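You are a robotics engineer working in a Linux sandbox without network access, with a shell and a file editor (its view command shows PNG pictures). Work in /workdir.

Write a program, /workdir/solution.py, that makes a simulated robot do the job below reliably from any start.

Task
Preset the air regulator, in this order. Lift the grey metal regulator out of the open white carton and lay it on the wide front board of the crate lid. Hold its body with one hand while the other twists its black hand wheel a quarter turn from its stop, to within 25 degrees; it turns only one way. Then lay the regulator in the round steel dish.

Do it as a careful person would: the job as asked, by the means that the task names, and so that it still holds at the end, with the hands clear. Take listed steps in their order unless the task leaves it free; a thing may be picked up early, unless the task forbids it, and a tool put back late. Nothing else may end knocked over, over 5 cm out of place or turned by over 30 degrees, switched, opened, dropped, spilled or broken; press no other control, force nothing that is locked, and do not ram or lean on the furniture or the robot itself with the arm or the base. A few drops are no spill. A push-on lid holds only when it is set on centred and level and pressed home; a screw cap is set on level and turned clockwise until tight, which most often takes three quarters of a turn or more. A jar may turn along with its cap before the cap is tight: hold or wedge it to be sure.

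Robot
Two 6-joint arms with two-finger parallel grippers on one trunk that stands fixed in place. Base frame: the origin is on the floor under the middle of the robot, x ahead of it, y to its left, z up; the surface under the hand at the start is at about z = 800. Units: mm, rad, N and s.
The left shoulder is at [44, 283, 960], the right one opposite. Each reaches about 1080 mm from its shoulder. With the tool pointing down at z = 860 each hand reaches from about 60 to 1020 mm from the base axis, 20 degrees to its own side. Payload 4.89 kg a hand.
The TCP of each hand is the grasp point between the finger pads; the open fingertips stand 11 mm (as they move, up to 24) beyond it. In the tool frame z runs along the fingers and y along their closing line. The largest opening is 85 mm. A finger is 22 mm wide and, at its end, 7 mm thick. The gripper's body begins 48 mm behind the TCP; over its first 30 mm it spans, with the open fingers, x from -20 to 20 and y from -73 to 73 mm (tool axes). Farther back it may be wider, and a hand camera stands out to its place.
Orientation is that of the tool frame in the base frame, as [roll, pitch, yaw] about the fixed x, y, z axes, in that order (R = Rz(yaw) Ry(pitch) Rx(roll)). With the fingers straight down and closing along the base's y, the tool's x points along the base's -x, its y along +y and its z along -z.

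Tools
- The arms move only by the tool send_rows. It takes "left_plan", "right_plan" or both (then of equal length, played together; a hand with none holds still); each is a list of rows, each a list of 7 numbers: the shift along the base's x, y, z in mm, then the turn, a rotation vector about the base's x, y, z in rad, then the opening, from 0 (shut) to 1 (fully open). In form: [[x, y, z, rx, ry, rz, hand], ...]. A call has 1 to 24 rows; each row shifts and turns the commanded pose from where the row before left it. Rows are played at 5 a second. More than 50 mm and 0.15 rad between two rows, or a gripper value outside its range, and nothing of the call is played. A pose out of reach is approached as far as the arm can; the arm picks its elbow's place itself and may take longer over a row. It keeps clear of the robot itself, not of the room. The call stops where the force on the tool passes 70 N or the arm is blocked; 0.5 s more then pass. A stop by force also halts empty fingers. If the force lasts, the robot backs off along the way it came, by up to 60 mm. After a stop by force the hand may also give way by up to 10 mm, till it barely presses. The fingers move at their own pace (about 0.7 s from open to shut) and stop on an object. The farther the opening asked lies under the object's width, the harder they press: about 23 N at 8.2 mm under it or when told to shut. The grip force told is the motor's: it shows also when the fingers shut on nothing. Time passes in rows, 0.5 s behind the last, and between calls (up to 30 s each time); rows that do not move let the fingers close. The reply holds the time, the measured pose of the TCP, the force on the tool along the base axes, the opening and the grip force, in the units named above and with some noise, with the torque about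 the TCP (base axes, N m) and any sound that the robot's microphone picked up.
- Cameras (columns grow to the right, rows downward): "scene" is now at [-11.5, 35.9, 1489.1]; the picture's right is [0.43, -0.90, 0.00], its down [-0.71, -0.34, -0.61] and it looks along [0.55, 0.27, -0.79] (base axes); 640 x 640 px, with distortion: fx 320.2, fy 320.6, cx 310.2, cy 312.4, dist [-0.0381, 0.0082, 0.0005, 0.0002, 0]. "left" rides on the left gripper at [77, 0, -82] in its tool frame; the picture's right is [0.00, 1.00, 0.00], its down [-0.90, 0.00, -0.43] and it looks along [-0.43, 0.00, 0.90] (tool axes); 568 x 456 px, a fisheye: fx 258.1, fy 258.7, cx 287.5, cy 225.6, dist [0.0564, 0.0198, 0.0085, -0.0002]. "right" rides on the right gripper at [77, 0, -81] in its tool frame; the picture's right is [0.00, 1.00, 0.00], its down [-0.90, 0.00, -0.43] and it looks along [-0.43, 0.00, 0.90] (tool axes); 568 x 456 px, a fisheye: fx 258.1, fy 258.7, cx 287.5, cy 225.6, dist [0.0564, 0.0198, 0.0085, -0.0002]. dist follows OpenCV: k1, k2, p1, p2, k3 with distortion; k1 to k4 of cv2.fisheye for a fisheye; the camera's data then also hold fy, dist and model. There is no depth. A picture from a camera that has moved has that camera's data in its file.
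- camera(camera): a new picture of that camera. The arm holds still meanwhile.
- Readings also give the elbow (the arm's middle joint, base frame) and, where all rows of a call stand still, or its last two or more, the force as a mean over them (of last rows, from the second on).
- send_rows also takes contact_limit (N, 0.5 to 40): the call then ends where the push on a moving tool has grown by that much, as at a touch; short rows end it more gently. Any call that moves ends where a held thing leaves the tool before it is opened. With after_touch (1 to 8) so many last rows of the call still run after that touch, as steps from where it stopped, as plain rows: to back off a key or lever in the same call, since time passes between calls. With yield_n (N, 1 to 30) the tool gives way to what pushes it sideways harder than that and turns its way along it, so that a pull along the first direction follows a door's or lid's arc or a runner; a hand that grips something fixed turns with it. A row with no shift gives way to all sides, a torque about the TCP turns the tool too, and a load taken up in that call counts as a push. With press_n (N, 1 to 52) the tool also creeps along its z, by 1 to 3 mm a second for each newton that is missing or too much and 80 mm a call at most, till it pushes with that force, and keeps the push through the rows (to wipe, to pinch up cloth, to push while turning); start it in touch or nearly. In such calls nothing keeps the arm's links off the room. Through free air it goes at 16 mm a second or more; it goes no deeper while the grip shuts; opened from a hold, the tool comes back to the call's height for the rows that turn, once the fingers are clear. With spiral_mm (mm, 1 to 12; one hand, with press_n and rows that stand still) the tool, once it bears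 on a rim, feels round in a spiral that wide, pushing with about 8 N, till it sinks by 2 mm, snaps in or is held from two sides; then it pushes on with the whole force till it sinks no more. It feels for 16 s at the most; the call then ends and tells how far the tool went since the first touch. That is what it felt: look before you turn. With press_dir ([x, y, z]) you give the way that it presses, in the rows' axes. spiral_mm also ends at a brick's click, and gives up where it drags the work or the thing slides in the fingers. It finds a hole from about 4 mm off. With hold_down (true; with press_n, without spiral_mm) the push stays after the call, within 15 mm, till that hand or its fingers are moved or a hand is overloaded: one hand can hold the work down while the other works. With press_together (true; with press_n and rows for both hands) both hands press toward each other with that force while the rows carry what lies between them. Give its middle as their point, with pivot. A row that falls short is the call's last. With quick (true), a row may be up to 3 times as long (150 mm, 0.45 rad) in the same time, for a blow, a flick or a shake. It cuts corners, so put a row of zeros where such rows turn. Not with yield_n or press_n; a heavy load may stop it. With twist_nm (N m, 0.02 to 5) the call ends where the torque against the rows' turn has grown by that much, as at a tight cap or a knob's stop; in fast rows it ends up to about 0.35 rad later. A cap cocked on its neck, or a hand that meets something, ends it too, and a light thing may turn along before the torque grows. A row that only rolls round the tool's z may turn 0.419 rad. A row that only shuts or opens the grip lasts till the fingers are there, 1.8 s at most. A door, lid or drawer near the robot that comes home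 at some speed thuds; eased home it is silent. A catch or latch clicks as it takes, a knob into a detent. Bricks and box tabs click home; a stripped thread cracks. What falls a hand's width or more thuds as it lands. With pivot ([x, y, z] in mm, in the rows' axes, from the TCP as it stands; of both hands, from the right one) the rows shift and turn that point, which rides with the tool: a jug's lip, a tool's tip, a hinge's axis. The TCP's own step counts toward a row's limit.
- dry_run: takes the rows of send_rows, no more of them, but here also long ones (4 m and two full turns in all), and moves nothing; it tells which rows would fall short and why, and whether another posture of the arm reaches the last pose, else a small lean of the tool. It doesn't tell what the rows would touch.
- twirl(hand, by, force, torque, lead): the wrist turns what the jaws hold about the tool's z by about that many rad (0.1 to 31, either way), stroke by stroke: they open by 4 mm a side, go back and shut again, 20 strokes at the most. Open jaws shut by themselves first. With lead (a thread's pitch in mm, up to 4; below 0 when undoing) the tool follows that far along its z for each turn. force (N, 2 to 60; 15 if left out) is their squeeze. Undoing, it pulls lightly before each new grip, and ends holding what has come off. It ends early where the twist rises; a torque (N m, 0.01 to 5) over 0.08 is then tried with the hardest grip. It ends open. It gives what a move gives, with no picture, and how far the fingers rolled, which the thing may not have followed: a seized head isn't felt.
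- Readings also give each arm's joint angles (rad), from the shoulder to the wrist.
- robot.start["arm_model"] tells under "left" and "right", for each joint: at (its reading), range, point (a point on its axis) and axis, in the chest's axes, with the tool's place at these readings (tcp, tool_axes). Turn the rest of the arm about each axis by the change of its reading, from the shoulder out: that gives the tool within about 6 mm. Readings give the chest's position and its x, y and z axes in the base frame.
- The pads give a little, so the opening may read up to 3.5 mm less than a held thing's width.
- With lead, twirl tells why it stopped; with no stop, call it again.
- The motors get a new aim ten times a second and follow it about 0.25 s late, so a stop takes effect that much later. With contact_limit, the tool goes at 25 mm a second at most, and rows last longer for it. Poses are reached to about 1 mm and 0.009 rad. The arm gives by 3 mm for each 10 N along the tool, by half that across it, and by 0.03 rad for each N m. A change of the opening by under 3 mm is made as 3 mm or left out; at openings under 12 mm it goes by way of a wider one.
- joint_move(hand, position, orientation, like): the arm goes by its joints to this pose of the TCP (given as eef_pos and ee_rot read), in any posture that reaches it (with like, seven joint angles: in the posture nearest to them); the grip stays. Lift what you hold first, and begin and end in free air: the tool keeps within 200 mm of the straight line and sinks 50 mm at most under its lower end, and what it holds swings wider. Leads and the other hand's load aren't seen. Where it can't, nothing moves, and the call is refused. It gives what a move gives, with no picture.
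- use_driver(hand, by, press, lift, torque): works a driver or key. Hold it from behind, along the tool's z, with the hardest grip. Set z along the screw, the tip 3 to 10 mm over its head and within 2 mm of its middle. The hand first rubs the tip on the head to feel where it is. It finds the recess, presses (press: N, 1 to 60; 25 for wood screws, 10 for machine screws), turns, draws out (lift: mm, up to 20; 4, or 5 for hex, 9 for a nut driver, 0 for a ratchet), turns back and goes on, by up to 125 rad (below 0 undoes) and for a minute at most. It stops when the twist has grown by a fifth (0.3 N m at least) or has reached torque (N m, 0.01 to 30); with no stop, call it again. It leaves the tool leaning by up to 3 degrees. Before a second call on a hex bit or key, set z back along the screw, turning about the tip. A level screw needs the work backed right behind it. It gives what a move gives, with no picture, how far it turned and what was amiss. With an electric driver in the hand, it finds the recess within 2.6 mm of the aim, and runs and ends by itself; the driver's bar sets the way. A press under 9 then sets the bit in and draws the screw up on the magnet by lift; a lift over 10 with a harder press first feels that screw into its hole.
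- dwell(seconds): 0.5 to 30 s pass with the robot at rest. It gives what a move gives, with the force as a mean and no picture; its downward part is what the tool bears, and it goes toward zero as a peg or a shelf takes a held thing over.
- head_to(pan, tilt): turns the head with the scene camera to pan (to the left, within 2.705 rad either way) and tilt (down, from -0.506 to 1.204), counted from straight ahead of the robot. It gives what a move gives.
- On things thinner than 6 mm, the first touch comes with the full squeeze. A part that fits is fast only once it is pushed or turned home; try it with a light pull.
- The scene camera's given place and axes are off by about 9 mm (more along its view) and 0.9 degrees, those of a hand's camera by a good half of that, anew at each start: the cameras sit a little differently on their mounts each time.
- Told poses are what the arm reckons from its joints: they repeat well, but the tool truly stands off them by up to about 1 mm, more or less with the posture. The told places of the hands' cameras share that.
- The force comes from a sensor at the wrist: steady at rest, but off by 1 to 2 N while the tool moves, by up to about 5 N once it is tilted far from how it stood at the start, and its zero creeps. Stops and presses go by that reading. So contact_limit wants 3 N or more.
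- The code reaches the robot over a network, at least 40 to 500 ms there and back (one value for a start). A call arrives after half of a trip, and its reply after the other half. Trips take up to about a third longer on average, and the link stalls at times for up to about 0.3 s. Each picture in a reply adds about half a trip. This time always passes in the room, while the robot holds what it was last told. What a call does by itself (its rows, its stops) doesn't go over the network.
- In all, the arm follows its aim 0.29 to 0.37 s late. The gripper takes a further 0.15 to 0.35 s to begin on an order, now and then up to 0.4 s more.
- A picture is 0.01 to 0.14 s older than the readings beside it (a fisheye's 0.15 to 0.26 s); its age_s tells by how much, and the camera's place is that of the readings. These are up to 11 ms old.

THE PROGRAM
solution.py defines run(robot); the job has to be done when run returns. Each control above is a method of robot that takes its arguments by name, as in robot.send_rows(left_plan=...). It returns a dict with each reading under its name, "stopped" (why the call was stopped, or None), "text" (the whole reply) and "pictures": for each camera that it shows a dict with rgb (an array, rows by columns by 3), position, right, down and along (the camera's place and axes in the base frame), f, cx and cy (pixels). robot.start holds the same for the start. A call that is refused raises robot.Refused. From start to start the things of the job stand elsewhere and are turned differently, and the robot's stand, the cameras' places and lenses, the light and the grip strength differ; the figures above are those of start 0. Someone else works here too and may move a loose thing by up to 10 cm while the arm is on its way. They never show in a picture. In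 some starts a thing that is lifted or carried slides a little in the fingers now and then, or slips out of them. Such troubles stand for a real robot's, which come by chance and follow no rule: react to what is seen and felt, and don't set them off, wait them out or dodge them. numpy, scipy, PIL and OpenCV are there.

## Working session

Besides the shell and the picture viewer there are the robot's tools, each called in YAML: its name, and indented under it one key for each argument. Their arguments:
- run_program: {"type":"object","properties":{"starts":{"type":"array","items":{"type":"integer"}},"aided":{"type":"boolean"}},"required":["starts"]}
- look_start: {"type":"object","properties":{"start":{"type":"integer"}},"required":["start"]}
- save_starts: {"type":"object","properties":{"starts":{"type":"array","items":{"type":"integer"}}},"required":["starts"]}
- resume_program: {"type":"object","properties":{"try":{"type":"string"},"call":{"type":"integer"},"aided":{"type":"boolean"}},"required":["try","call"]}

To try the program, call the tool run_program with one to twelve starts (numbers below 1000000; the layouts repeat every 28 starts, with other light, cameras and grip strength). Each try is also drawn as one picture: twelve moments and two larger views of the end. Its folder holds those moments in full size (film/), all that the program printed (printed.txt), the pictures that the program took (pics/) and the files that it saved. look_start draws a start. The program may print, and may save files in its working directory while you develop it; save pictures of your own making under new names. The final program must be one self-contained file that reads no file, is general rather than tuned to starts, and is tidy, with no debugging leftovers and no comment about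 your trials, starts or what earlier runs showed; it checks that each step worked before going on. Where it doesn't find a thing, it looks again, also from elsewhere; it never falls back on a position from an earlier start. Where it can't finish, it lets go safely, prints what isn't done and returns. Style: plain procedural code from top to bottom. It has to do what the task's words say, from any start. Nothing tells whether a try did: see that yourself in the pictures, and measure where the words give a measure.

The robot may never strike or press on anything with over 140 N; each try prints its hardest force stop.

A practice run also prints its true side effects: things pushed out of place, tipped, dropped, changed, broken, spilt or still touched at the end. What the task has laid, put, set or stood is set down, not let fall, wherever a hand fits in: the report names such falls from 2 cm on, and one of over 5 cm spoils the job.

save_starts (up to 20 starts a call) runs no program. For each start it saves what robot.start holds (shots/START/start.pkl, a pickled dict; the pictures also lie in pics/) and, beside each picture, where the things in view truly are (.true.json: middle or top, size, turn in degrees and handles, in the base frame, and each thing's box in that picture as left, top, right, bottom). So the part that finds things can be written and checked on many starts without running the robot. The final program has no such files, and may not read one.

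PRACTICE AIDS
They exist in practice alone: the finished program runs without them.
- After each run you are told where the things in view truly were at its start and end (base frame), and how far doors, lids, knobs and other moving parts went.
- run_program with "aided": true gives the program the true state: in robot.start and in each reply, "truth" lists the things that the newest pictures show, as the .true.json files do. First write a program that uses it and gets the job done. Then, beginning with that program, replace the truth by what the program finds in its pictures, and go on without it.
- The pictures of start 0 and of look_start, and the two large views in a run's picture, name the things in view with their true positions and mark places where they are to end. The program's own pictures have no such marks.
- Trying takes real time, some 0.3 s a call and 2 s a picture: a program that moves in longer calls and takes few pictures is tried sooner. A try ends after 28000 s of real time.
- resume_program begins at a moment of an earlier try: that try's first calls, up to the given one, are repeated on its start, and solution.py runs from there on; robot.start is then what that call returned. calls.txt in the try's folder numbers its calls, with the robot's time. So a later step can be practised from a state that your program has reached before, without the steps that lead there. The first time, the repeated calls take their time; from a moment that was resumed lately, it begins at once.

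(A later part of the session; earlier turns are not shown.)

```bash
cd /workdir && cat mk.sh && wc -l dev/p1_vision.py dev/p2_motion.py && cat runs/015_start29/log.txt | tail -60
```

```text
#!/bin/bash
cd /workdir
if [ "$1" = final ]; then cat dev/p1_vision.py dev/p2_motion.py > solution.py; else cat dev/p1_vision.py dev/p2_motion.py dev/log.py $1 > solution.py; fi
python3 -c "import ast;ast.parse(open('solution.py').read())"
  390 dev/p1_vision.py
  583 dev/p2_motion.py
  973 total
#3 p01 find_board: 452 true [465.0, 20.0, 817.0]
#3 p01 fit_dish: 0.94 [ 492. -205.  859.] err [-0.4  0.7 -0. ]
#6 p02 fit_dish: 0.89 [ 493. -206.  859.] err [0.5 0.  0. ]
#10 p03 see_regulator: 0.27/0.10 n24 None
#13 p04 see_regulator: 0.06/0.04 n24 None
#16 p05 see_regulator: 0.33/0.00 n24 None
#19 p06 see_regulator: 0.31/0.00 n24 None
#22 p07 see_regulator: 0.21/0.00 n24 None
#25 p08 see_regulator: 0.31/0.07 n24 None
#28 p09 see_regulator: 0.24/0.24 n24 None
#31 p10 see_regulator: 0.34/0.00 n24 None
#34 p11 see_regulator: 0.23/0.00 n24 None
#34 p11 lay_on_board: FAILED
Not done: the regulator is not on the board, its wheel is not turned and it is not in the dish
```

```bash
cd /workdir && cat dev/p1_vision.py
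```

```text
"""Preset the air regulator: carton -> front board -> quarter turn of the wheel -> steel dish.

Poses are 4 x 4 matrices in the base frame (mm). The regulator's own frame has its origin in the
middle of the metal body, x along its axis toward the hand wheel and z through a flat face.
"""
import itertools
import math

import cv2
import numpy as np
from scipy.optimize import least_squares
from scipy.spatial.transform import Rotation

X, Y, Z = np.eye(3)

LID_Z = 800.0           # the crate lid; the heights that matter are measured or felt
CARTON_Z = LID_Z + 2.0
BOARD_Z = LID_Z + 17.0
BOARD_DEPTH = 250.0
BLOCK = 26.0            # half the side of the regulator's square block
BLOCK_X = -17.0         # middle of the block, with its flange, along the regulator's axis
WHEEL_X = 95.0          # middle of the hand wheel along the regulator's axis
WHEEL_RADIUS = 20.0
DISH_RADIUS = 74.0
DISH_HEIGHT = 42.0

# Straight edges of one half of the open gripper as its own camera sees them (tool frame):
# both ends, and the number of points to measure on each.
GRIPPER_EDGES = [
    ((9.9, 8.4, -48.2), (9.9, 14.0, -48.2), 4),
    ((17.0, 22.3, -57.3), (16.7, 29.5, -48.8), 8),
    ((-11.0, 42.6, -20.1), (-11.0, 42.6, 4.4), 10),
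    ((-4.6, 42.6, 11.0), (6.4, 42.6, 11.0), 6),
    ((10.3, 43.0, 8.4), (10.6, 48.7, 8.2), 5),
    ((7.0, 55.9, -2.2), (6.8, 56.1, -18.9), 8),
    ((7.0, 61.3, -31.1), (6.9, 66.0, -32.8), 4),
    ((12.2, 66.1, -34.7), (12.2, 69.6, -34.8), 3),
    ((11.8, 73.6, -44.3), (11.6, 71.8, -59.4), 8),
]


# ---------------------------------------------------------------- geometry

def unit(v):
    return v / np.linalg.norm(v, axis=-1, keepdims=True)


def pose(position=(0, 0, 0), axes=np.eye(3)):
    T = np.eye(4)
    T[:3, :3], T[:3, 3] = axes, position
    return T


def turn(axis, degrees):
    return pose(axes=Rotation.from_rotvec(unit(axis) * math.radians(degrees)).as_matrix())


def inverse(T):
    return np.linalg.inv(T)


def apply(T, points):
    return np.asarray(points, float) @ T[:3, :3].T + T[:3, 3]


def heading(T):
    """Compass direction of the frame's x axis, 0 to 360 degrees."""
    return math.degrees(math.atan2(T[1, 0], T[0, 0])) % 360


def apart(A, B):
    """Distance (mm) and angle (degrees) between two poses."""
    angle = Rotation.from_matrix(A[:3, :3].T @ B[:3, :3]).magnitude()
    return np.linalg.norm(A[:3, 3] - B[:3, 3]), math.degrees(angle)


def round_part(*rings):
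    angles = np.linspace(0, 2 * np.pi, 24, endpoint=False)
    return np.array([[x, r * np.cos(a), r * np.sin(a)] for x, r in rings for a in angles])


def square_part(*rings):
    corners = [(1, 0.88), (0.96, 0.96), (0.88, 1)]
    return np.array([[x, r * a * sy, r * b * sz] for x, r in rings for a, b in corners
                     for sy in (-1, 1) for sz in (-1, 1)])


# Convex parts of the regulator as they show in a picture, where their shaded edges fade a little:
# cap, block, flange, bonnet, stem and hand wheel.
REGULATOR = [
    round_part((-62.5, 13.7), (-41, 16.1)),
    square_part((-41, 22.8), (-38.5, 25.3), (-5.5, 25.3), (-3, 22.8)),
    round_part((-3, 25), (7, 25)),
    round_part((7, 19), (55, 15.5)),
    round_part((55, 3), (90, 3)),
    round_part((90, WHEEL_RADIUS), (100, WHEEL_RADIUS)),
]


# ---------------------------------------------------------------- pictures

def make_view(picture, mount, tool, opening):
    """A hand camera's picture with its true pose and its maps of lightness and greyness.

    Both maps are relative to the wood, which fills most of any picture: wood has lightness 1 and
    greyness 0, bare metal has greyness near 1, whatever the exposure and the colour cast.
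    """
    rgb = cv2.GaussianBlur(picture["rgb"].astype(np.float32), (0, 0), 0.7)
    red, blue, light = rgb[..., 0], rgb[..., 2], rgb.mean(2)
    lit = (light > 0.6 * np.percentile(light, 85)) & (red < 250)
    tint = np.percentile(blue[lit] / (red[lit] + 1), 35)
    level = np.percentile(light, 80)
    light, grey = light / level, (blue - tint * red) / (0.27 * (red + 0.1 * level))
    axes = np.column_stack([picture[k] for k in ("right", "down", "along")])
    return dict(lens=picture, camera=pose(picture["position"], axes) @ mount, tool=tool,
                opening=opening, light=light, grey=grey.astype(np.float32),
                colour=np.dstack([light, 0.3 * grey * np.minimum(light, 1)]).astype(np.float32),
                covered=np.zeros_like(light))


def project(view, points):
    lens = view["lens"]
    x, y, z = np.moveaxis(apply(inverse(view["camera"]), points), -1, 0)
    radius = np.hypot(x, y) + 1e-9
    angle = np.arctan2(radius, z)
    scale = angle * np.polyval([*lens["dist"][3::-1], 1], angle ** 2) / radius
    return np.stack([lens["f"] * x * scale + lens["cx"], lens["fy"] * y * scale + lens["cy"]], -1)


def sample(image, pixels):
    """The image's values at a list or a grid of pixel positions."""
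    grid = np.float32(pixels if pixels.ndim == 3 else pixels[None])
    values = cv2.remap(image, grid[..., 0], grid[..., 1], cv2.INTER_LINEAR, borderMode=cv2.BORDER_REPLICATE)
    return values if pixels.ndim == 3 else values[0]


def in_picture(view, points):
    rows, columns = view["light"].shape
    pixels = project(view, points)
    u, v = np.moveaxis(pixels, -1, 0)
    inside = (u > 4) & (u < columns - 5) & (v > 4) & (v < rows - 5)
    inside &= np.hypot(u - columns / 2, v - rows / 2) < 0.54 * columns
    return inside & (sample(view["covered"], pixels) == 0)


def cover_load(view, regulator):
    """Mark the part of the picture that the held regulator covers."""
    for part in REGULATOR:
        hull = cv2.convexHull(project(view, apply(regulator, part)).astype(np.int32))
        cv2.fillConvexPoly(view["covered"], hull, 1)
    view["covered"] = cv2.dilate(view["covered"], np.ones((9, 9)))


def fingertip(opening):
    """How far the fingertips stand beyond the TCP."""
    return float(np.interp(opening, [0, 38, 50, 64, 85], [24, 22, 21, 18, 11]))


def in_sight(view, points):
    """Which points lie in the picture, not hidden by the camera's own gripper or by its load."""
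    to_tool = inverse(view["tool"])
    eye, local = apply(to_tool, view["camera"][:3, 3]), apply(to_tool, points)
    half, tip = view["opening"] / 2, fingertip(view["opening"])
    seen = in_picture(view, points)
    for plane in (-12, 0, 12):
        share = (eye[0] - plane) / np.maximum(eye[0] - local[..., 0], 1e-6)
        y = abs(eye[1] + share * (local[..., 1] - eye[1]))
        z = eye[2] + share * (local[..., 2] - eye[2])
        pad = (z < tip + 2) & (y > half - 2) & (y < half + 16)
        links = (z < tip - 34) & (y > 0.7 * half - 8) & (y < 80)
        palm = (z < -42) & (y < 80)
        seen &= ~((share < 1) & (pad | links | palm))
    return seen


def from_above(view, height, span=400.0, step=2.0):
    """The picture laid on a level plane: the plane's points, where they are seen, both maps."""
    ticks = np.arange(-span, span + 1, step)
    x, y = np.meshgrid(view["camera"][0, 3] + ticks, view["camera"][1, 3] + ticks)
    points = np.stack([x, y, np.full_like(x, height)], -1)
    pixels = project(view, points)
    return points, in_sight(view, points), sample(view["light"], pixels), sample(view["grey"], pixels)


# ---------------------------------------------------------------- fitting outlines to edges

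def pixels_and_normals(view, points, tangents):
    pixels = project(view, points)
    along = unit(project(view, points + 0.1 * tangents) - pixels)
    return pixels, np.stack([along[..., 1], -along[..., 0]], -1)


def nearest_edges(maps, pixels, normals, reach):
    """For each outline point: the offset (px) to the best edge along its normal, and its contrast."""
    offsets = np.arange(-reach - 2, reach + 2.01, 0.25)
    line = pixels[:, None] + offsets[None, :, None] * normals[:, None]
    side = 1.5 * np.stack([-normals[:, 1], normals[:, 0]], -1)[:, None]
    profile = sum(sample(maps, line + k * side) for k in (-1, 0, 1)).reshape(*line.shape[:2], -1) / 3
    contrast = np.linalg.norm(profile[:, 8:] - profile[:, :-8], axis=2)
    offsets, middle = offsets[5:-5], contrast[:, 1:-1]
    peaks = middle * ((middle >= contrast[:, 2:]) & (middle >= contrast[:, :-2]))
    best = np.argmax(np.sqrt(peaks) * np.exp(-0.5 * (offsets / reach) ** 2), axis=1)
    return offsets[best], peaks[np.arange(len(best)), best]


def fit_outline(view, maps, outline, start, spread, reaches):
    """Move a model from `start` until its outline lies on the picture's edges.

    `outline(view, T)` gives points and tangents in the model's frame. `spread` says how far the
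    model may be off, along (mm) and about (degrees) its axes. Returns the pose and the share of
    the outline that lies on an edge.
    """
    def moved(v):
        return start @ pose(v[:3], Rotation.from_rotvec(np.radians(v[3:])).as_matrix())

    def misfit(v):
        off = ((project(view, apply(moved(v), points)) - targets) * normals).sum(1)
        robust = np.sign(off) * np.sqrt(np.log1p((off / (0.25 * reach)) ** 2))
        return np.r_[weights * robust, v / spread]

    v = np.zeros(6)
    for reach in (*reaches, None):
        T = moved(v)
        points, tangents = outline(view, T)
        if len(points) < 25:
            return T, 0.0
        pixels, normals = pixels_and_normals(view, apply(T, points), tangents @ T[:3, :3].T)
        offsets, contrast = nearest_edges(maps, pixels, normals, reach or 3)
        weights = np.clip(contrast / 0.1, 0, 1)
        if reach is None:
            return T, float(np.mean(weights * (abs(offsets) <= 1.25)))
        targets = pixels + offsets[:, None] * normals
        v = least_squares(misfit, v, method="lm", max_nfev=60).x


def gripper_outline(view, T):
    points = np.vstack([np.linspace(a, b, n) for a, b, n in GRIPPER_EDGES])
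    tangents = np.vstack([np.tile(unit(np.subtract(b, a)), (n, 1)) for a, b, n in GRIPPER_EDGES])
    points = np.vstack([points, points * [1, -1, 1]])
    tangents = np.vstack([tangents, tangents * [-1, 1, -1]])
    keep = in_picture(view, apply(T, points))
    return points[keep], tangents[keep]


def find_mount(view):
    """How the camera truly sits against its told pose, from where it sees the open gripper."""
    tool = view["tool"]
    points, tangents = gripper_outline(view, tool)
    points = apply(tool, points)
    normals = pixels_and_normals(view, points, tangents @ tool[:3, :3].T)[1]
    across, deep = np.arange(-12, 12.1, 1.5), np.arange(-24, 24.1, 2)
    shifts = np.array(list(itertools.product(across, across, deep))) @ view["camera"][:3, :3].T
    pixels = project(view, points + shifts[:, None])
    light = cv2.GaussianBlur(view["light"], (0, 0), 1.3)
    darker_inside = sample(light, pixels + 3 * normals) - sample(light, pixels - 3 * normals)
    best = shifts[np.clip(darker_inside, -0.2, 0.2).mean(1).argmax()]
    seen, support = fit_outline(view, view["light"], gripper_outline, pose(best) @ tool,
                                (6, 6, 6, 0.35, 0.35, 0.35), (4, 3, 2.5))
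    return inverse(view["camera"]) @ tool @ inverse(seen) @ view["camera"], support


def regulator_outline(view, T):
    """The silhouette of the union of the regulator's parts, as far as it is in sight."""
    eye = apply(inverse(T), view["camera"][:3, 3])
    ahead = unit(-eye)
    right = unit(np.cross(ahead, X))
    screen = np.column_stack([right, np.cross(ahead, right)])

    def flat(p):
        return (p - eye) @ screen / ((p - eye) @ ahead)[:, None] * np.linalg.norm(eye)

    hulls = [part[cv2.convexHull(flat(part).astype(np.float32), returnPoints=False)[:, 0]]
             for part in REGULATOR]
    points, tangents = [], []
    for hull in hulls:
        loop = np.vstack([hull, hull[:1]])
        run = np.r_[0, np.cumsum(np.linalg.norm(np.diff(flat(loop), axis=0), axis=1))]
        marks = np.arange(0, run[-1], 2.5)
        along = np.column_stack([np.interp(marks, run, c) for c in loop.T])
        keep = in_sight(view, apply(T, along))
        for other in hulls:
            if other is not hull:
                corners = flat(other)
                sides = unit(np.roll(corners, -1, 0) - corners)
                d = flat(along)[:, None] - corners
                keep &= (sides[:, 0] * d[..., 1] - sides[:, 1] * d[..., 0]).min(1) < -1.5
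        points.append(along[keep])
        tangents.append(np.diff(loop, axis=0)[np.searchsorted(run, marks, "right") - 1][keep])
    return np.vstack(points), unit(np.vstack(tangents))


def fit_regulator(view, start, spread):
    return fit_outline(view, view["colour"], regulator_outline, start, spread, (12, 8, 5, 4, 3))


def looks_like_regulator(view, T, wheel_must_show):
    """0 to 1: smooth grey metal on block and bonnet, and a black wheel, where the pose puts them."""
    eye = apply(inverse(T), view["camera"][:3, 3])
    facing = math.degrees(math.atan2(-eye[1], eye[2]))
    lines = [apply(T @ turn(X, facing + aside), np.linspace((14, 0, 19), (50, 0, 16.4), 10))
             for aside in (-40, -20, 0, 20, 40)]
    lines += [apply(T @ turn(X, 90 * round(facing / 90)), np.linspace((-35, y, BLOCK), (-9, y, BLOCK), 10))
              for y in (-18, -14, 14, 18)]
    lines = np.array(lines)[in_sight(view, np.array(lines)).all(1)]
    wheel = apply(T, [(WHEEL_X, y, z) for y in (-11, 0, 11) for z in (-8, 0, 8)])
    wheel = wheel[in_sight(view, wheel)]
    if len(lines) < 4 or (wheel_must_show and len(wheel) < 6):
        return 0.0
    light, grey = (sample(view[name], project(view, lines)) for name in ("light", "grey"))
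    metal = np.mean((grey > 0.3) & (grey < 1.5) & (light > 0.25))
    roughness = np.mean(abs(np.diff(light))) / np.mean(light)
    wheel_light = np.percentile(sample(view["light"], project(view, wheel)), 70) if len(wheel) else 0
    return float(np.interp(metal, [0.4, 0.8], [0, 1]) * np.interp(roughness, [0.03, 0.055], [1, 0])
                 * np.interp(wheel_light, [0.38, 0.55], [1, 0]))


def regulator_guesses(view, axis_z, slope):
    """Poses of that height and slope at which the picture shows the regulator's metal shape and wheel."""
    points, seen, light, grey = from_above(view, axis_z + 15)
    metal = np.float32(np.interp(grey, [0, 0.7, 1.4, 1.9], [0, 1, 1, 0]) * np.clip(light / 0.5, 0, 1) * seen)
    black = np.float32(np.clip(2 - light / 0.3, 0, 1) * seen)
    ticks = np.arange(-130, 131, 2.0)
    x, y = np.meshgrid(ticks, ticks)

    def mean_over(image, shape):
        return cv2.filter2D(image, -1, np.float32(shape / shape.sum()))

    found = []
    for yaw in range(0, 360, 10):
        along, across, _ = np.moveaxis(apply(turn(Z, -yaw), np.stack([x, y, 0 * x], -1)), -1, 0)
        half = np.interp(along, [-63, -61, -42, -40, 6, 8, 54, 56], [-99, 13, 15, 24, 24, 18, 15, -99])
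        halo = np.interp(along, [-76, -74, -52, -50, 16, 18, 104, 106], [-99, 28, 28, 40, 40, 32, 28, -99])
        off_wheel = np.maximum(abs(along - WHEEL_X) - 7, abs(across) - 17)
        body = mean_over(metal, abs(across) < half)
        beside = mean_over(metal, (abs(across) < halo) & (abs(across) > half + 4))
        wheel = mean_over(black, off_wheel < 0) - mean_over(black, (off_wheel > 10) & (off_wheel < 18))
        score = body - beside + body * wheel
        for _ in range(3):
            _, top, _, (column, row) = cv2.minMaxLoc(score)
            found.append((top, pose(points[row, column] - 15 * Z) @ turn(Z, yaw) @ turn(Y, -slope)))
            cv2.circle(score, (column, row), 25, -1, -1)
    guesses = []
    for top, T in sorted(found, key=lambda f: -f[0]):
        if top > 0.15 and all(apart(T, G)[0] > 30 or apart(T, G)[1] > 35 for G in guesses):
            guesses.append(T)
    return guesses[:8]


def dish_outline(view, T):
    angles = np.linspace(0, 2 * np.pi, 120, endpoint=False)
    radial = np.column_stack([np.cos(angles), np.sin(angles), 0 * angles])
    keep = in_sight(view, apply(T, DISH_RADIUS * radial))
    return DISH_RADIUS * radial[keep], np.cross(Z, radial)[keep]


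def fit_dish(view, board):
    """The middle of the rim of the dish on the board, as a pose, and a score from 0 to 1."""
    points, seen, light, grey = from_above(view, BOARD_Z + DISH_HEIGHT, span=460)
    steel = np.float32(np.clip(grey / 0.7, 0, 1) * np.clip(light / 0.25, 0, 1))
    radius = np.hypot(*np.meshgrid(*[np.arange(-100, 101, 2.0)] * 2))

    def mean_over(inner, outer):
        ring = np.float32((radius >= inner) & (radius < outer))
        area = cv2.filter2D(np.float32(seen), -1, ring, borderType=cv2.BORDER_CONSTANT)
        total = cv2.filter2D(steel * seen, -1, ring, borderType=cv2.BORDER_CONSTANT)
        return total / np.maximum(area, 1), area / ring.sum()

    (inside, share), (outside, _) = mean_over(40, DISH_RADIUS - 2), mean_over(DISH_RADIUS + 2, 90)
    on_board = abs(points[..., 0] - board) < BOARD_DEPTH / 2 + 20
    _, top, _, (column, row) = cv2.minMaxLoc(np.float32((inside - outside) * (share > 0.35) * on_board))
    fits = [fit_outline(view, view["colour"], dish_outline, pose(points[row, column] + (x, y, 0)),
                        (10, 10, 0.01, 0.01, 0.01, 0.01), (6, 4, 3))
            for x, y in ((0, 0), (4, 0), (-4, 0), (0, 4), (0, -4))]
    rim, support = max(fits, key=lambda fit: fit[1])
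    return rim, support * min(1.0, top / 0.5)


def find_board(view):
    """x of the middle of the front board, from where the wood begins in front of the robot."""
    points, seen, light, grey = from_above(view, BOARD_Z, span=250)
    wood = (seen & (grey < 0.45) & (light > 0.45)).astype(np.uint8)
    wood = cv2.morphologyEx(wood, cv2.MORPH_OPEN, np.ones((5, 15), np.uint8))
    first = wood.argmax(1)
    rows = np.flatnonzero((first > 5) & seen[np.arange(len(first)), first - 5])
    if len(rows) < 40:
        return None
    edge = points[rows, first[rows], 0]
    if np.median(abs(edge - np.median(edge))) > 15:
        return None
    return float(np.median(edge)) + BOARD_DEPTH / 2
```

```bash
cd /workdir && cat dev/p2_motion.py
```

```text
# ---------------------------------------------------------------- moving the arms

HANDS = ("left", "right")
SIDE = {"left": 1, "right": -1}
WRIST_BEHIND_TCP = 242.0
WRIST_LINK = 100.0
ARM_OFFSET = 134.0      # of the wrist, sideways from the arm's upright axis
FULL_STRETCH = 811.0    # upper arm and forearm, a little short of straight

# What is known so far: the newest readings; each hand's commanded pose, opening and camera mount;
# the board, the dish, and where the regulator lay in the carton.
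state = {}


def remember(reply):
    state["now"] = reply
    return reply


def tool_pose(hand):
    now = state["now"]
    return pose(now[hand + "_eef_pos"], Rotation.from_euler("xyz", now[hand + "_ee_rot"]).as_matrix())


def width(hand):
    return state["now"][hand + "_width"]


def pointing_down(camera_heading):
    """Fingers straight down, with the hand's camera standing out in this compass direction."""
    return turn(Z, camera_heading) @ turn(X, 180)


def stretch(hand, T):
    """The distance that upper arm and forearm must span for this tool pose."""
    wrist = apply(T, -WRIST_BEHIND_TCP * Z) - state["shoulder"][hand]
    swing = math.atan2(wrist[1], wrist[0])
    swing += SIDE[hand] * math.asin(min(1.0, ARM_OFFSET / math.hypot(*wrist[:2])))
    hinge = np.array([-math.sin(swing), math.cos(swing), 0])
    span = wrist - WRIST_LINK * unit(np.cross(T[:3, 2], hinge))
    return np.linalg.norm(span - hinge * (span @ hinge))


def leaned(hand, T, about=None):
    """The pose, leaned toward the shoulder by as little as brings it within reach."""
    about = pose(T[:3, 3] if about is None else about)
    axis = np.cross(T[:3, 3] - state["shoulder"][hand], Z)
    for degrees in np.arange(0, 45, 0.25):
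        result = about @ turn(axis, degrees) @ inverse(about) @ T
        if stretch(hand, result) < FULL_STRETCH:
            break
    return result


def raised(T, height):
    return pose(height * Z) @ T


def move(robot, hand, *way, opening=None, step=40.0, **limits):
    """Go through the poses in straight lines. True if the last one was reached without a stop."""
    if opening is not None:
        state["opening"][hand] = opening
    rows, here = [], state["aim"][hand]
    for goal in way:
        shift = goal[:3, 3] - here[:3, 3]
        spin = Rotation.from_matrix(goal[:3, :3] @ here[:3, :3].T).as_rotvec()
        count = max(1, math.ceil(np.linalg.norm(shift) / step), math.ceil(np.linalg.norm(spin) / 0.12))
        rows += [[*(shift / count).tolist(), *(spin / count).tolist(), state["opening"][hand] / 85]] * count
        here = goal
    for first in range(0, len(rows), 24):
        reply = remember(robot.send_rows(**{hand + "_plan": rows[first:first + 24]}, **limits))
        if reply["stopped"]:
            break
    distance, angle = apart(tool_pose(hand), here)
    reached = not reply["stopped"] and distance < 6 and angle < 3
    state["aim"][hand] = here if reached else tool_pose(hand)
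    return reached


def travel(robot, hand, goal, clear_z, **options):
    """Rise to the height `clear_z`, cross over and come down to the goal.

    The wrist turns the way round that never points the camera away from the robot, where its
    last joint ends.
    """
    start, way = state["aim"][hand], []
    if start[2, 3] < clear_z - 1:
        way.append(leaned(hand, raised(start, clear_z - start[2, 3])))
    over = leaned(hand, raised(goal, max(0.0, clear_z - goal[2, 3])))
    if abs(heading(goal) - heading(start)) > 120:
        middle = ((way[0] if way else start)[:3, 3] + over[:3, 3]) / 2
        way.append(leaned(hand, pose(middle) @ pointing_down((heading(goal) + heading(start)) / 2)))
    way += [over, goal] if goal[2, 3] < clear_z - 1 else [goal]
    return move(robot, hand, *way, **options)


def set_fingers(robot, hand, opening):
    """Open or shut the fingers (mm) and give the width at which they came to rest."""
    move(robot, hand, state["aim"][hand], opening=opening)
    return width(hand)


def withdraw(robot, hand, distance=70.0):
    """Draw the hand straight back along its fingers."""
    return move(robot, hand, leaned(hand, state["aim"][hand] @ pose(-distance * Z)), step=20)


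def park(robot, hand, beside=0.0):
    """Take the hand up and out to its own side, clear of the other hand's work at y = `beside`."""
    y = SIDE[hand] * max(330.0, SIDE[hand] * beside + 320.0)
    return travel(robot, hand, pose((480, y, 1040)) @ pointing_down(180 - 90 * SIDE[hand]), 1000, opening=85)


def look(robot, hand):
    remember(robot.dwell(seconds=0.5))
    picture = robot.camera(camera=hand)["pictures"][hand]
    return make_view(picture, state["mount"][hand], tool_pose(hand), width(hand))


def look_at(robot, hand, place):
    """Hold the hand high over the place (x, y), its camera on the outer side, and take a picture."""
    point = np.array([*place, BOARD_Z + BLOCK])
    T = pose(point) @ pointing_down(180 - 90 * SIDE[hand]) @ pose((-35, 0, -190))
    travel(robot, hand, leaned(hand, T, about=point), 960, opening=85)
    return look(robot, hand)


# ---------------------------------------------------------------- finding things

REGULATOR_SCORE = 0.5   # the least scores at which a fit counts as found
DISH_SCORE = 0.62
# Heights and slopes at which to look for the regulator's axis: lying flat, or propped on something.
LIES = (BOARD_Z + 21, 0), (BOARD_Z + 52, 14), (BOARD_Z + 38, 7)


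def survey(robot):
    """Calibrate both hand cameras and find the front board and the dish. True if all is found."""
    calibrated = set()
    for x, y, z in ((500, 220, 1080), (420, 180, 1000), (560, 420, 1080), (440, 480, 1040)):
        for hand in HANDS:
            travel(robot, hand, pose((x, SIDE[hand] * y, z)) @ pointing_down(180), 1000, opening=85)
            view = look(robot, hand)
            if hand not in calibrated:
                mount, support = find_mount(view)
                if support < 0.7:
                    continue
                calibrated.add(hand)
                state["mount"][hand] = mount
                view["camera"] = view["camera"] @ mount
            state["board"] = state["board"] or find_board(view)
            if state["board"]:
                see_dish(view)
        if len(calibrated) == 2 and state["dish"] is not None:
            return True
    return False


def see_dish(view):
    """Note where the dish stands, if this picture shows it."""
    rim, score = fit_dish(view, state["board"])
    if score > DISH_SCORE:
        state["dish"] = rim
    return score > DISH_SCORE


def over_board(T):
    return abs(T[0, 3] - state["board"]) < BOARD_DEPTH / 2 + 10


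def see_regulator(view, expected=None):
    """The regulator's pose in this picture, or None."""
    def scored(start, spread, wheel_must_show):
        T, support = fit_regulator(view, start, spread)
        return T, support * looks_like_regulator(view, T, wheel_must_show)

    def flat(T):
        """One picture tells height poorly, so try T lying flat on the board or the carton's floor."""
        eye, rest = view["camera"][:3, 3], (BOARD_Z if over_board(T) else CARTON_Z) + BLOCK
        place = eye + (T[:3, 3] - eye) * (eye[2] - rest) / (eye[2] - T[2, 3])
        return scored(pose(place) @ turn(Z, heading(T)), (6, 6, 0.01, 0.01, 0.01, 4), False)

    def best(fits):
        return max(fits, key=lambda fit: fit[1], default=(None, 0.0))

    fits = [] if expected is None else [scored(expected, (6, 6, 4, 4, 3, 5), False), flat(expected)]
    for height, slope in LIES:
        if best(fits)[1] < REGULATOR_SCORE + 0.1:
            fits += [scored(guess, (10, 10, 8, 8, 8, 8), True) for guess in regulator_guesses(view, height, slope)]
    T, score = best(fits)
    as_expected = expected is not None and apart(T, expected)[0] < 8
    if score < (REGULATOR_SCORE - 0.12 if as_expected else REGULATOR_SCORE):
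        return None
    level, level_score = flat(T)
    return level if level_score > 0.82 * score else T


def find_regulator(robot, hand, places, expected=None):
    """Look at one place after the other until the regulator is seen from nearly straight above."""
    for place in places:
        T = see_regulator(look_at(robot, hand, place), expected)
        if T is not None and math.dist(T[:2, 3], place) > 70:
            T = see_regulator(look_at(robot, hand, T[:2, 3]), T)
        if T is not None:
            return T
    return None


def around(T, radius=120.0):
    return [T[:2, 3] + radius * np.array(step) for step in ((0, 0), (0, -1), (0, 1), (1, 0), (-1, 0))]


# ---------------------------------------------------------------- grasping and setting down

# Grasps on the block: the tool in the regulator's frame, the opening before, the width to be felt.
# DEEP and HOLDING pass beside the ports. SHALLOW stays over the ports and over what lies around;
# NARROW also fits between the carton's walls; ENDS needs no room at the sides at all.
DEEP = dict(tool=pose((1, 0, 13)), opening=72, width=2 * BLOCK)
HOLDING = dict(tool=pose((1, 0, 13)) @ turn(Y, -10), opening=72, width=2 * BLOCK)
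SHALLOW = dict(tool=pose((-8, 0, 31)), opening=72, width=2 * BLOCK)
NARROW = dict(tool=pose((-8, -1.5, 31)), opening=59.5, width=2 * BLOCK)
ENDS = dict(tool=pose((BLOCK_X, 0, 40)) @ turn(Z, 90), opening=59.5, width=49)

ATTEMPTS = 15           # at carrying the regulator, which may slip out of the fingers
CLUTTER_Z = LID_Z + 73  # the carton's edge and the highest loose parts
HANG = 78.0             # room to leave under the TCP, should the regulator slide down to the fingertips


def in_carton(regulator):
    bed = state["bed"]
    return not over_board(regulator) if bed is None else math.dist(regulator[:2, 3], bed[:2, 3]) < 40


def usual_grasp(regulator):
    if in_carton(regulator):
        return NARROW
    off_dish = math.dist(regulator[:2, 3], state["dish"][:2, 3]) > DISH_RADIUS + 50
    return DEEP if over_board(regulator) and off_dish else SHALLOW


def tool_for(regulator, grasp):
    """The tool's pose for the grasp: not rolled far, its camera not pointing away from the robot."""
    roll = math.degrees(math.atan2(regulator[2, 1], regulator[2, 2]))
    upright = regulator @ turn(X, np.clip((roll + 45) % 90 - 45, -20, 20) - roll)
    T = upright @ grasp["tool"] @ pointing_down(0)
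    return T if 65 < heading(T) <= 245 else T @ turn(Z, 180)


def hover_over(robot, hand, regulator, grasp):
    """Hold the fingers just over the regulator and aim anew. Gives its pose, or None if it has gone."""
    clear_z = CLUTTER_Z + HANG + 10
    for _ in range(4):
        goal = tool_for(regulator, grasp)
        over = leaned(hand, raised(goal, regulator[2, 3] + 80 - goal[2, 3]))
        if not travel(robot, hand, over, clear_z, opening=grasp["opening"]):
            return None
        seen = see_regulator(look(robot, hand), regulator)
        if seen is None or apart(seen, regulator)[0] > 25:
            return None
        if math.dist(seen[:2, 3], regulator[:2, 3]) < 5 and apart(seen, regulator)[1] < 8:
            return seen
        regulator, clear_z = seen, 0.0
    return None


def descend(robot, hand, regulator, grasp):
    """Feel the way down round the block, stepping aside where a fingertip lands on something."""
    goal = tool_for(regulator, grasp)
    height = tool_pose(hand)[2, 3] - goal[2, 3] - 3
    for _ in range(4):
        move(robot, hand, leaned(hand, raised(goal, height)))
        untouched = np.array(state["now"][hand + "_torque"])
        way = [leaned(hand, raised(goal, h)) for h in (height / 2, 0)]
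        if move(robot, hand, *way, step=5, contact_limit=6) or apart(tool_pose(hand), way[-1])[0] < 4:
            return True
        tool = tool_pose(hand)
        touching_side = -np.sign((state["now"][hand + "_torque"] - untouched) @ tool[:3, 0])
        on_block = tool[2, 3] - fingertip(grasp["opening"]) < regulator[2, 3] + BLOCK + 5
        goal = goal @ pose(touching_side * (2.5 if on_block else -2.5) * Y)
        height = tool[2, 3] - goal[2, 3] + 10
    return False


def grip(robot, hand, regulator, grasp):
    """Shut the hand on the block. Gives the regulator's pose in the tool frame, or None."""
    regulator = hover_over(robot, hand, regulator, grasp)
    if regulator is None:
        return None
    if not descend(robot, hand, regulator, grasp) or abs(set_fingers(robot, hand, 0) - grasp["width"]) > 3.5:
        set_fingers(robot, hand, grasp["opening"])
        withdraw(robot, hand)
        return None
    if grasp is NARROW:
        state["bed"] = regulator
    held = inverse(tool_pose(hand)) @ regulator
    face = held[:3, abs(held[1, :3]).argmax()]
    squared = pose(axes=Rotation.from_rotvec(np.cross(face * np.sign(face[1]), Y)).as_matrix())
    middle = apply(held, BLOCK_X * X)
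    return pose(middle * [1, 0, 1]) @ squared @ pose(-middle) @ held


def take_regulator(robot, hand, places, expected=None):
    """Find the regulator and grip it, by the block's ends if the usual grasp fails where it lies.

    Gives its pose in the tool frame and the grasp, or None twice.
    """
    failed_at = None
    for _ in range(6):
        regulator = find_regulator(robot, hand, places, expected)
        if regulator is None:
            break
        stuck = failed_at is not None and math.dist(failed_at[:2, 3], regulator[:2, 3]) < 12
        grasp = ENDS if stuck else usual_grasp(regulator)
        held = grip(robot, hand, regulator, grasp)
        if held is not None:
            return held, grasp
        failed_at, expected = None if stuck else regulator, regulator
        places = [regulator[:2, 3], *places]
    return None, None


def holding(hand):
    return state["opening"][hand] == 0 and width(hand) > 44


def carry(robot, hand, held, goal, top):
    """Take the regulator over the goal, just clear of things as high as `top`. True if it is still held."""
    if not holding(hand):
        return False
    start, over = state["aim"][hand], goal @ inverse(held)
    rise = top + HANG - start[2, 3]
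    lift = [leaned(hand, raised(start, share * rise)) for share in (0.15, 0.45, 1)]
    if rise > 3 and not move(robot, hand, *lift, step=15):
        return False
    over[2, 3] = top + HANG
    return travel(robot, hand, leaned(hand, over), 0.0, step=30) and holding(hand)


def check_hold(view, held):
    """Where the regulator now sits in the fingers (tool frame): it may have slid or tipped."""
    closing = abs(held[1, :3])
    spread = np.r_[8 - 7 * closing, 0.5 + 9.5 * closing]
    best, best_score = held, 0.35
    for tip, aside, down in itertools.product((0, 12, -12, 24, -24), (0, 10, -10), (0, 8, 16, 24, -8)):
        start = view["tool"] @ pose((aside, 0, down)) @ turn(Y, tip) @ held
        T, support = fit_regulator(view, start, spread)
        score = support - (apart(T, view["tool"] @ held)[1] / 70) ** 2
        if score > best_score:
            best, best_score = inverse(view["tool"]) @ T, score
        if best_score > 0.66:
            break
    return best


def set_down(robot, hand, held, goal):
    """Lower the regulator to the goal until it is borne, let go and draw back. False if it is not."""
    goal = goal @ inverse(held)
    high = min(40.0, state["aim"][hand][2, 3] - goal[2, 3])
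    move(robot, hand, leaned(hand, raised(goal, high)), step=20)
    for height, step in ((12, 5), (-12, 2)):
        if holding(hand) and not move(robot, hand, leaned(hand, raised(goal, height)), step=step, contact_limit=4):
            remember(robot.dwell(seconds=0.5))
            if not holding(hand) or tool_pose(hand)[2, 3] > goal[2, 3] + 11:
                return False
            release(robot, hand)
            return True
    return False


def release(robot, hand):
    set_fingers(robot, hand, max(width(hand), 2 * BLOCK) + 8)
    withdraw(robot, hand)


def let_go(robot, hand):
    """Open the hand without dropping anything: what it still holds is lowered to rest first."""
    remember(robot.dwell(seconds=1.0))
    if state["opening"][hand] == 0 and width(hand) > 4:
        here = state["aim"][hand]
        move(robot, hand, raised(here, min(0.0, LID_Z + 20 - here[2, 3])), step=3, contact_limit=4)
    release(robot, hand)


# ---------------------------------------------------------------- the three steps

def work_spot():
    """The regulator's pose in the middle of the board, wheel to the right, well off the dish."""
    dish_y = state["dish"][1, 3]
    y = max(90.0, dish_y + 300) if dish_y < 90 else min(90.0, dish_y - 260)
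    return pose((state["board"], y, BOARD_Z + BLOCK)) @ turn(Z, 270)


def lay_on_board(robot, places, spot):
    """Fetch the regulator with the left hand and lay it at the spot. True once it is set down there."""
    for _ in range(ATTEMPTS):
        held, grasp = take_regulator(robot, "left", places)
        if held is None:
            return False
        regulator, bed = tool_pose("left") @ held, state["bed"]
        places = [regulator[:2, 3], *places]
        if grasp is ENDS and bed is not None and in_carton(regulator) and regulator[2, 3] < bed[2, 3] + 5:
            # It lies against a wall: put it back in the middle, where the firmer grasp fits.
            if carry(robot, "left", held, bed, CARTON_Z) and set_down(robot, "left", held, bed):
                continue
        else:
            for top in (BOARD_Z if grasp is DEEP else CLUTTER_Z, BOARD_Z, BOARD_Z):
                if not carry(robot, "left", held, spot, top):
                    break
                held = check_hold(look(robot, "left"), held)
                if set_down(robot, "left", held, spot):
                    return True
        let_go(robot, "left")
        places = around(tool_pose("left")) + places
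    return False


def wheel_grasp(regulator, roll, back=0.0):
    """The tool across the wheel's rim, leaning away from the body and rolled about the wheel's axis."""
    return (regulator @ pose(WHEEL_X * X) @ turn(-X, roll) @ turn(Y, 20)
            @ pose((11 + back) * Z) @ pointing_down(0))


def twist_wheel(robot, regulator, turned):
    """Turn the wheel on to a quarter turn, in short strokes that keep the fingers off the board.

    Angles count clockwise as seen from the wheel's end. Gives the angle reached.
    """
    def roll_now():
        fingers = inverse(regulator)[:3, :3] @ tool_pose("right")[:3, 1]
        return math.degrees(math.atan2(fingers[2], -fingers[1]))

    def roll_to(roll, **limits):
        arc = np.linspace(roll_now(), roll, 7)[1:]
        return move(robot, "right", *[wheel_grasp(regulator, a) for a in arc], **limits)

    def on_wheel():
        return abs(width("right") - 2 * WHEEL_RADIUS) < 4

    if not travel(robot, "right", wheel_grasp(regulator, 0, 49), regulator[2, 3] + 130, opening=54):
        return turned
    seen, support = fit_regulator(look(robot, "right"), regulator, (4, 3, 1.5, 0.1, 0.5, 0.3))
    if support < 0.35 or apart(seen, regulator)[0] > 10:
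        return turned
    sag = BOARD_Z + BLOCK - apply(seen, WHEEL_X * X)[2]     # lying on a port, it tips onto its wheel
    regulator = raised(seen, max(0.0, sag))
    way = wheel_grasp(regulator, 0, 46), wheel_grasp(regulator, 0)
    if not move(robot, "right", *way, step=5, contact_limit=6):
        return turned
    sense = -1 if turned < 0 else 1
    for _ in range(8):
        stroke = sense * min(31.0, 90 - abs(turned))
        if abs(stroke) < 4 or not roll_to(-stroke / 2):
            break
        set_fingers(robot, "right", 0)
        if not on_wheel() or not holding("left"):
            break
        before = roll_now()
        free = roll_to(stroke / 2, twist_nm=0.45)
        if not on_wheel():
            break
        turned += roll_now() - before
        set_fingers(robot, "right", 54)
        if not free and abs(turned) < 20:
            sense, turned = -sense, 0.0
    set_fingers(robot, "right", 54)
    roll_to(0)
    return turned


def preset_wheel(robot, spot):
    """Hold the body on the board with the left hand and turn the wheel with the right.

    Gives the regulator's pose once the wheel stands at a quarter turn, else None.
    """
    turned = 0.0
    for _ in range(8):
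        regulator = find_regulator(robot, "left", around(spot), spot)
        if regulator is None:
            return None
        if math.dist(regulator[:2, 3], spot[:2, 3]) > 60 or abs(heading(regulator) - heading(spot)) > 25:
            if not lay_on_board(robot, around(regulator), spot):
                return None
            continue
        held = grip(robot, "left", regulator, HOLDING)
        if held is None:
            continue
        regulator = tool_pose("left") @ held
        turned = twist_wheel(robot, regulator, turned)
        withdraw(robot, "right")
        park(robot, "right", regulator[1, 3])
        release(robot, "left")
        if abs(abs(turned) - 90) < 8:
            return regulator
    return None


def resting_in_dish():
    """The regulator is longer than the dish: its block lies on the floor, its stem on the rim."""
    return state["dish"] @ turn(Z, 270) @ pose(3 * X) @ turn(Y, -3.5)


def bring_to_dish(robot, hand, held, grasp):
    """Carry the regulator over the dish, wherever that now stands, and set it down in it."""
    goal = resting_in_dish()
    away = (tool_pose(hand)[:3, 3] - goal[:3, 3]) * [1, 1, 0]
    if grasp is DEEP and np.linalg.norm(away) > 220:
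        if not carry(robot, hand, held, pose(200 * unit(away)) @ goal, BOARD_Z):
            return False
    misses = 0
    for _ in range(10):
        goal = resting_in_dish()
        goal[:2, 3] = around(goal)[misses % 5]
        if not carry(robot, hand, held, goal, goal[2, 3] if grasp is DEEP else CLUTTER_Z):
            return False
        view = look(robot, hand)
        held = check_hold(view, held)
        cover_load(view, view["tool"] @ held)
        misses = 0 if see_dish(view) else misses + 1
        if misses == 0 and math.dist(goal[:2, 3], resting_in_dish()[:2, 3]) < 8:
            if set_down(robot, hand, held, resting_in_dish()):
                return True
    return False


def lay_in_dish(robot, regulator):
    """Lay the regulator in the dish with the hand that reaches both best. True once it is seen there."""
    both = regulator, state["dish"]
    hand = min(HANDS, key=lambda h: max(math.dist(T[:3, 3], state["shoulder"][h]) for T in both))
    other = HANDS[1 - HANDS.index(hand)]
    park(robot, other, SIDE[other] * max(SIDE[other] * T[1, 3] for T in both))
    places = around(regulator)
    for _ in range(ATTEMPTS):
        held, grasp = take_regulator(robot, hand, places, regulator)
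        if held is None:
            return False
        if bring_to_dish(robot, hand, held, grasp):
            for place in around(state["dish"]):
                view = look_at(robot, hand, place)
                seen = see_regulator(view, resting_in_dish()) if see_dish(view) else None
                if seen is not None:
                    break
            if seen is not None and apart(seen, resting_in_dish())[0] < 25:
                return True
        else:
            let_go(robot, hand)
        regulator, places = resting_in_dish(), around(tool_pose(hand)) + places
    return False


def do_job(robot):
    """Gives None, or the part of the job that is not done."""
    if not survey(robot):
        return "the board or the dish was not found, so nothing is done"
    spot = work_spot()
    park(robot, "right", spot[1, 3])
    places = [(state["board"] + behind, y) for behind in (430, 220, 0) for y in (200, 0, 400)]
    if not lay_on_board(robot, places, spot):
        return "the regulator is not on the board, its wheel is not turned and it is not in the dish"
    regulator = preset_wheel(robot, spot)
    if regulator is None:
        return "the wheel is not at a quarter turn and the regulator is not in the dish"
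    if not lay_in_dish(robot, regulator):
        return "the regulator is not in the dish"
    return None


def run(robot):
    remember(robot.start)
    chest = np.array(robot.start["chest position"], float)
    state.update(board=None, dish=None, bed=None,
                 shoulder={hand: chest + robot.start["arm_model"][hand]["point"][0] for hand in HANDS},
                 aim={hand: tool_pose(hand) for hand in HANDS},
                 opening={hand: 85 for hand in HANDS},
                 mount={hand: np.eye(4) for hand in HANDS})
    try:
        undone = do_job(robot)
    except robot.Refused as refusal:
        undone = f"the job is unfinished, as a call was refused ({refusal})"
    for hand in HANDS:
        if state["opening"][hand] == 0:
            let_go(robot, hand)
    print("Not done: " + undone if undone else "Done: the regulator is preset and lies in the dish.")
```

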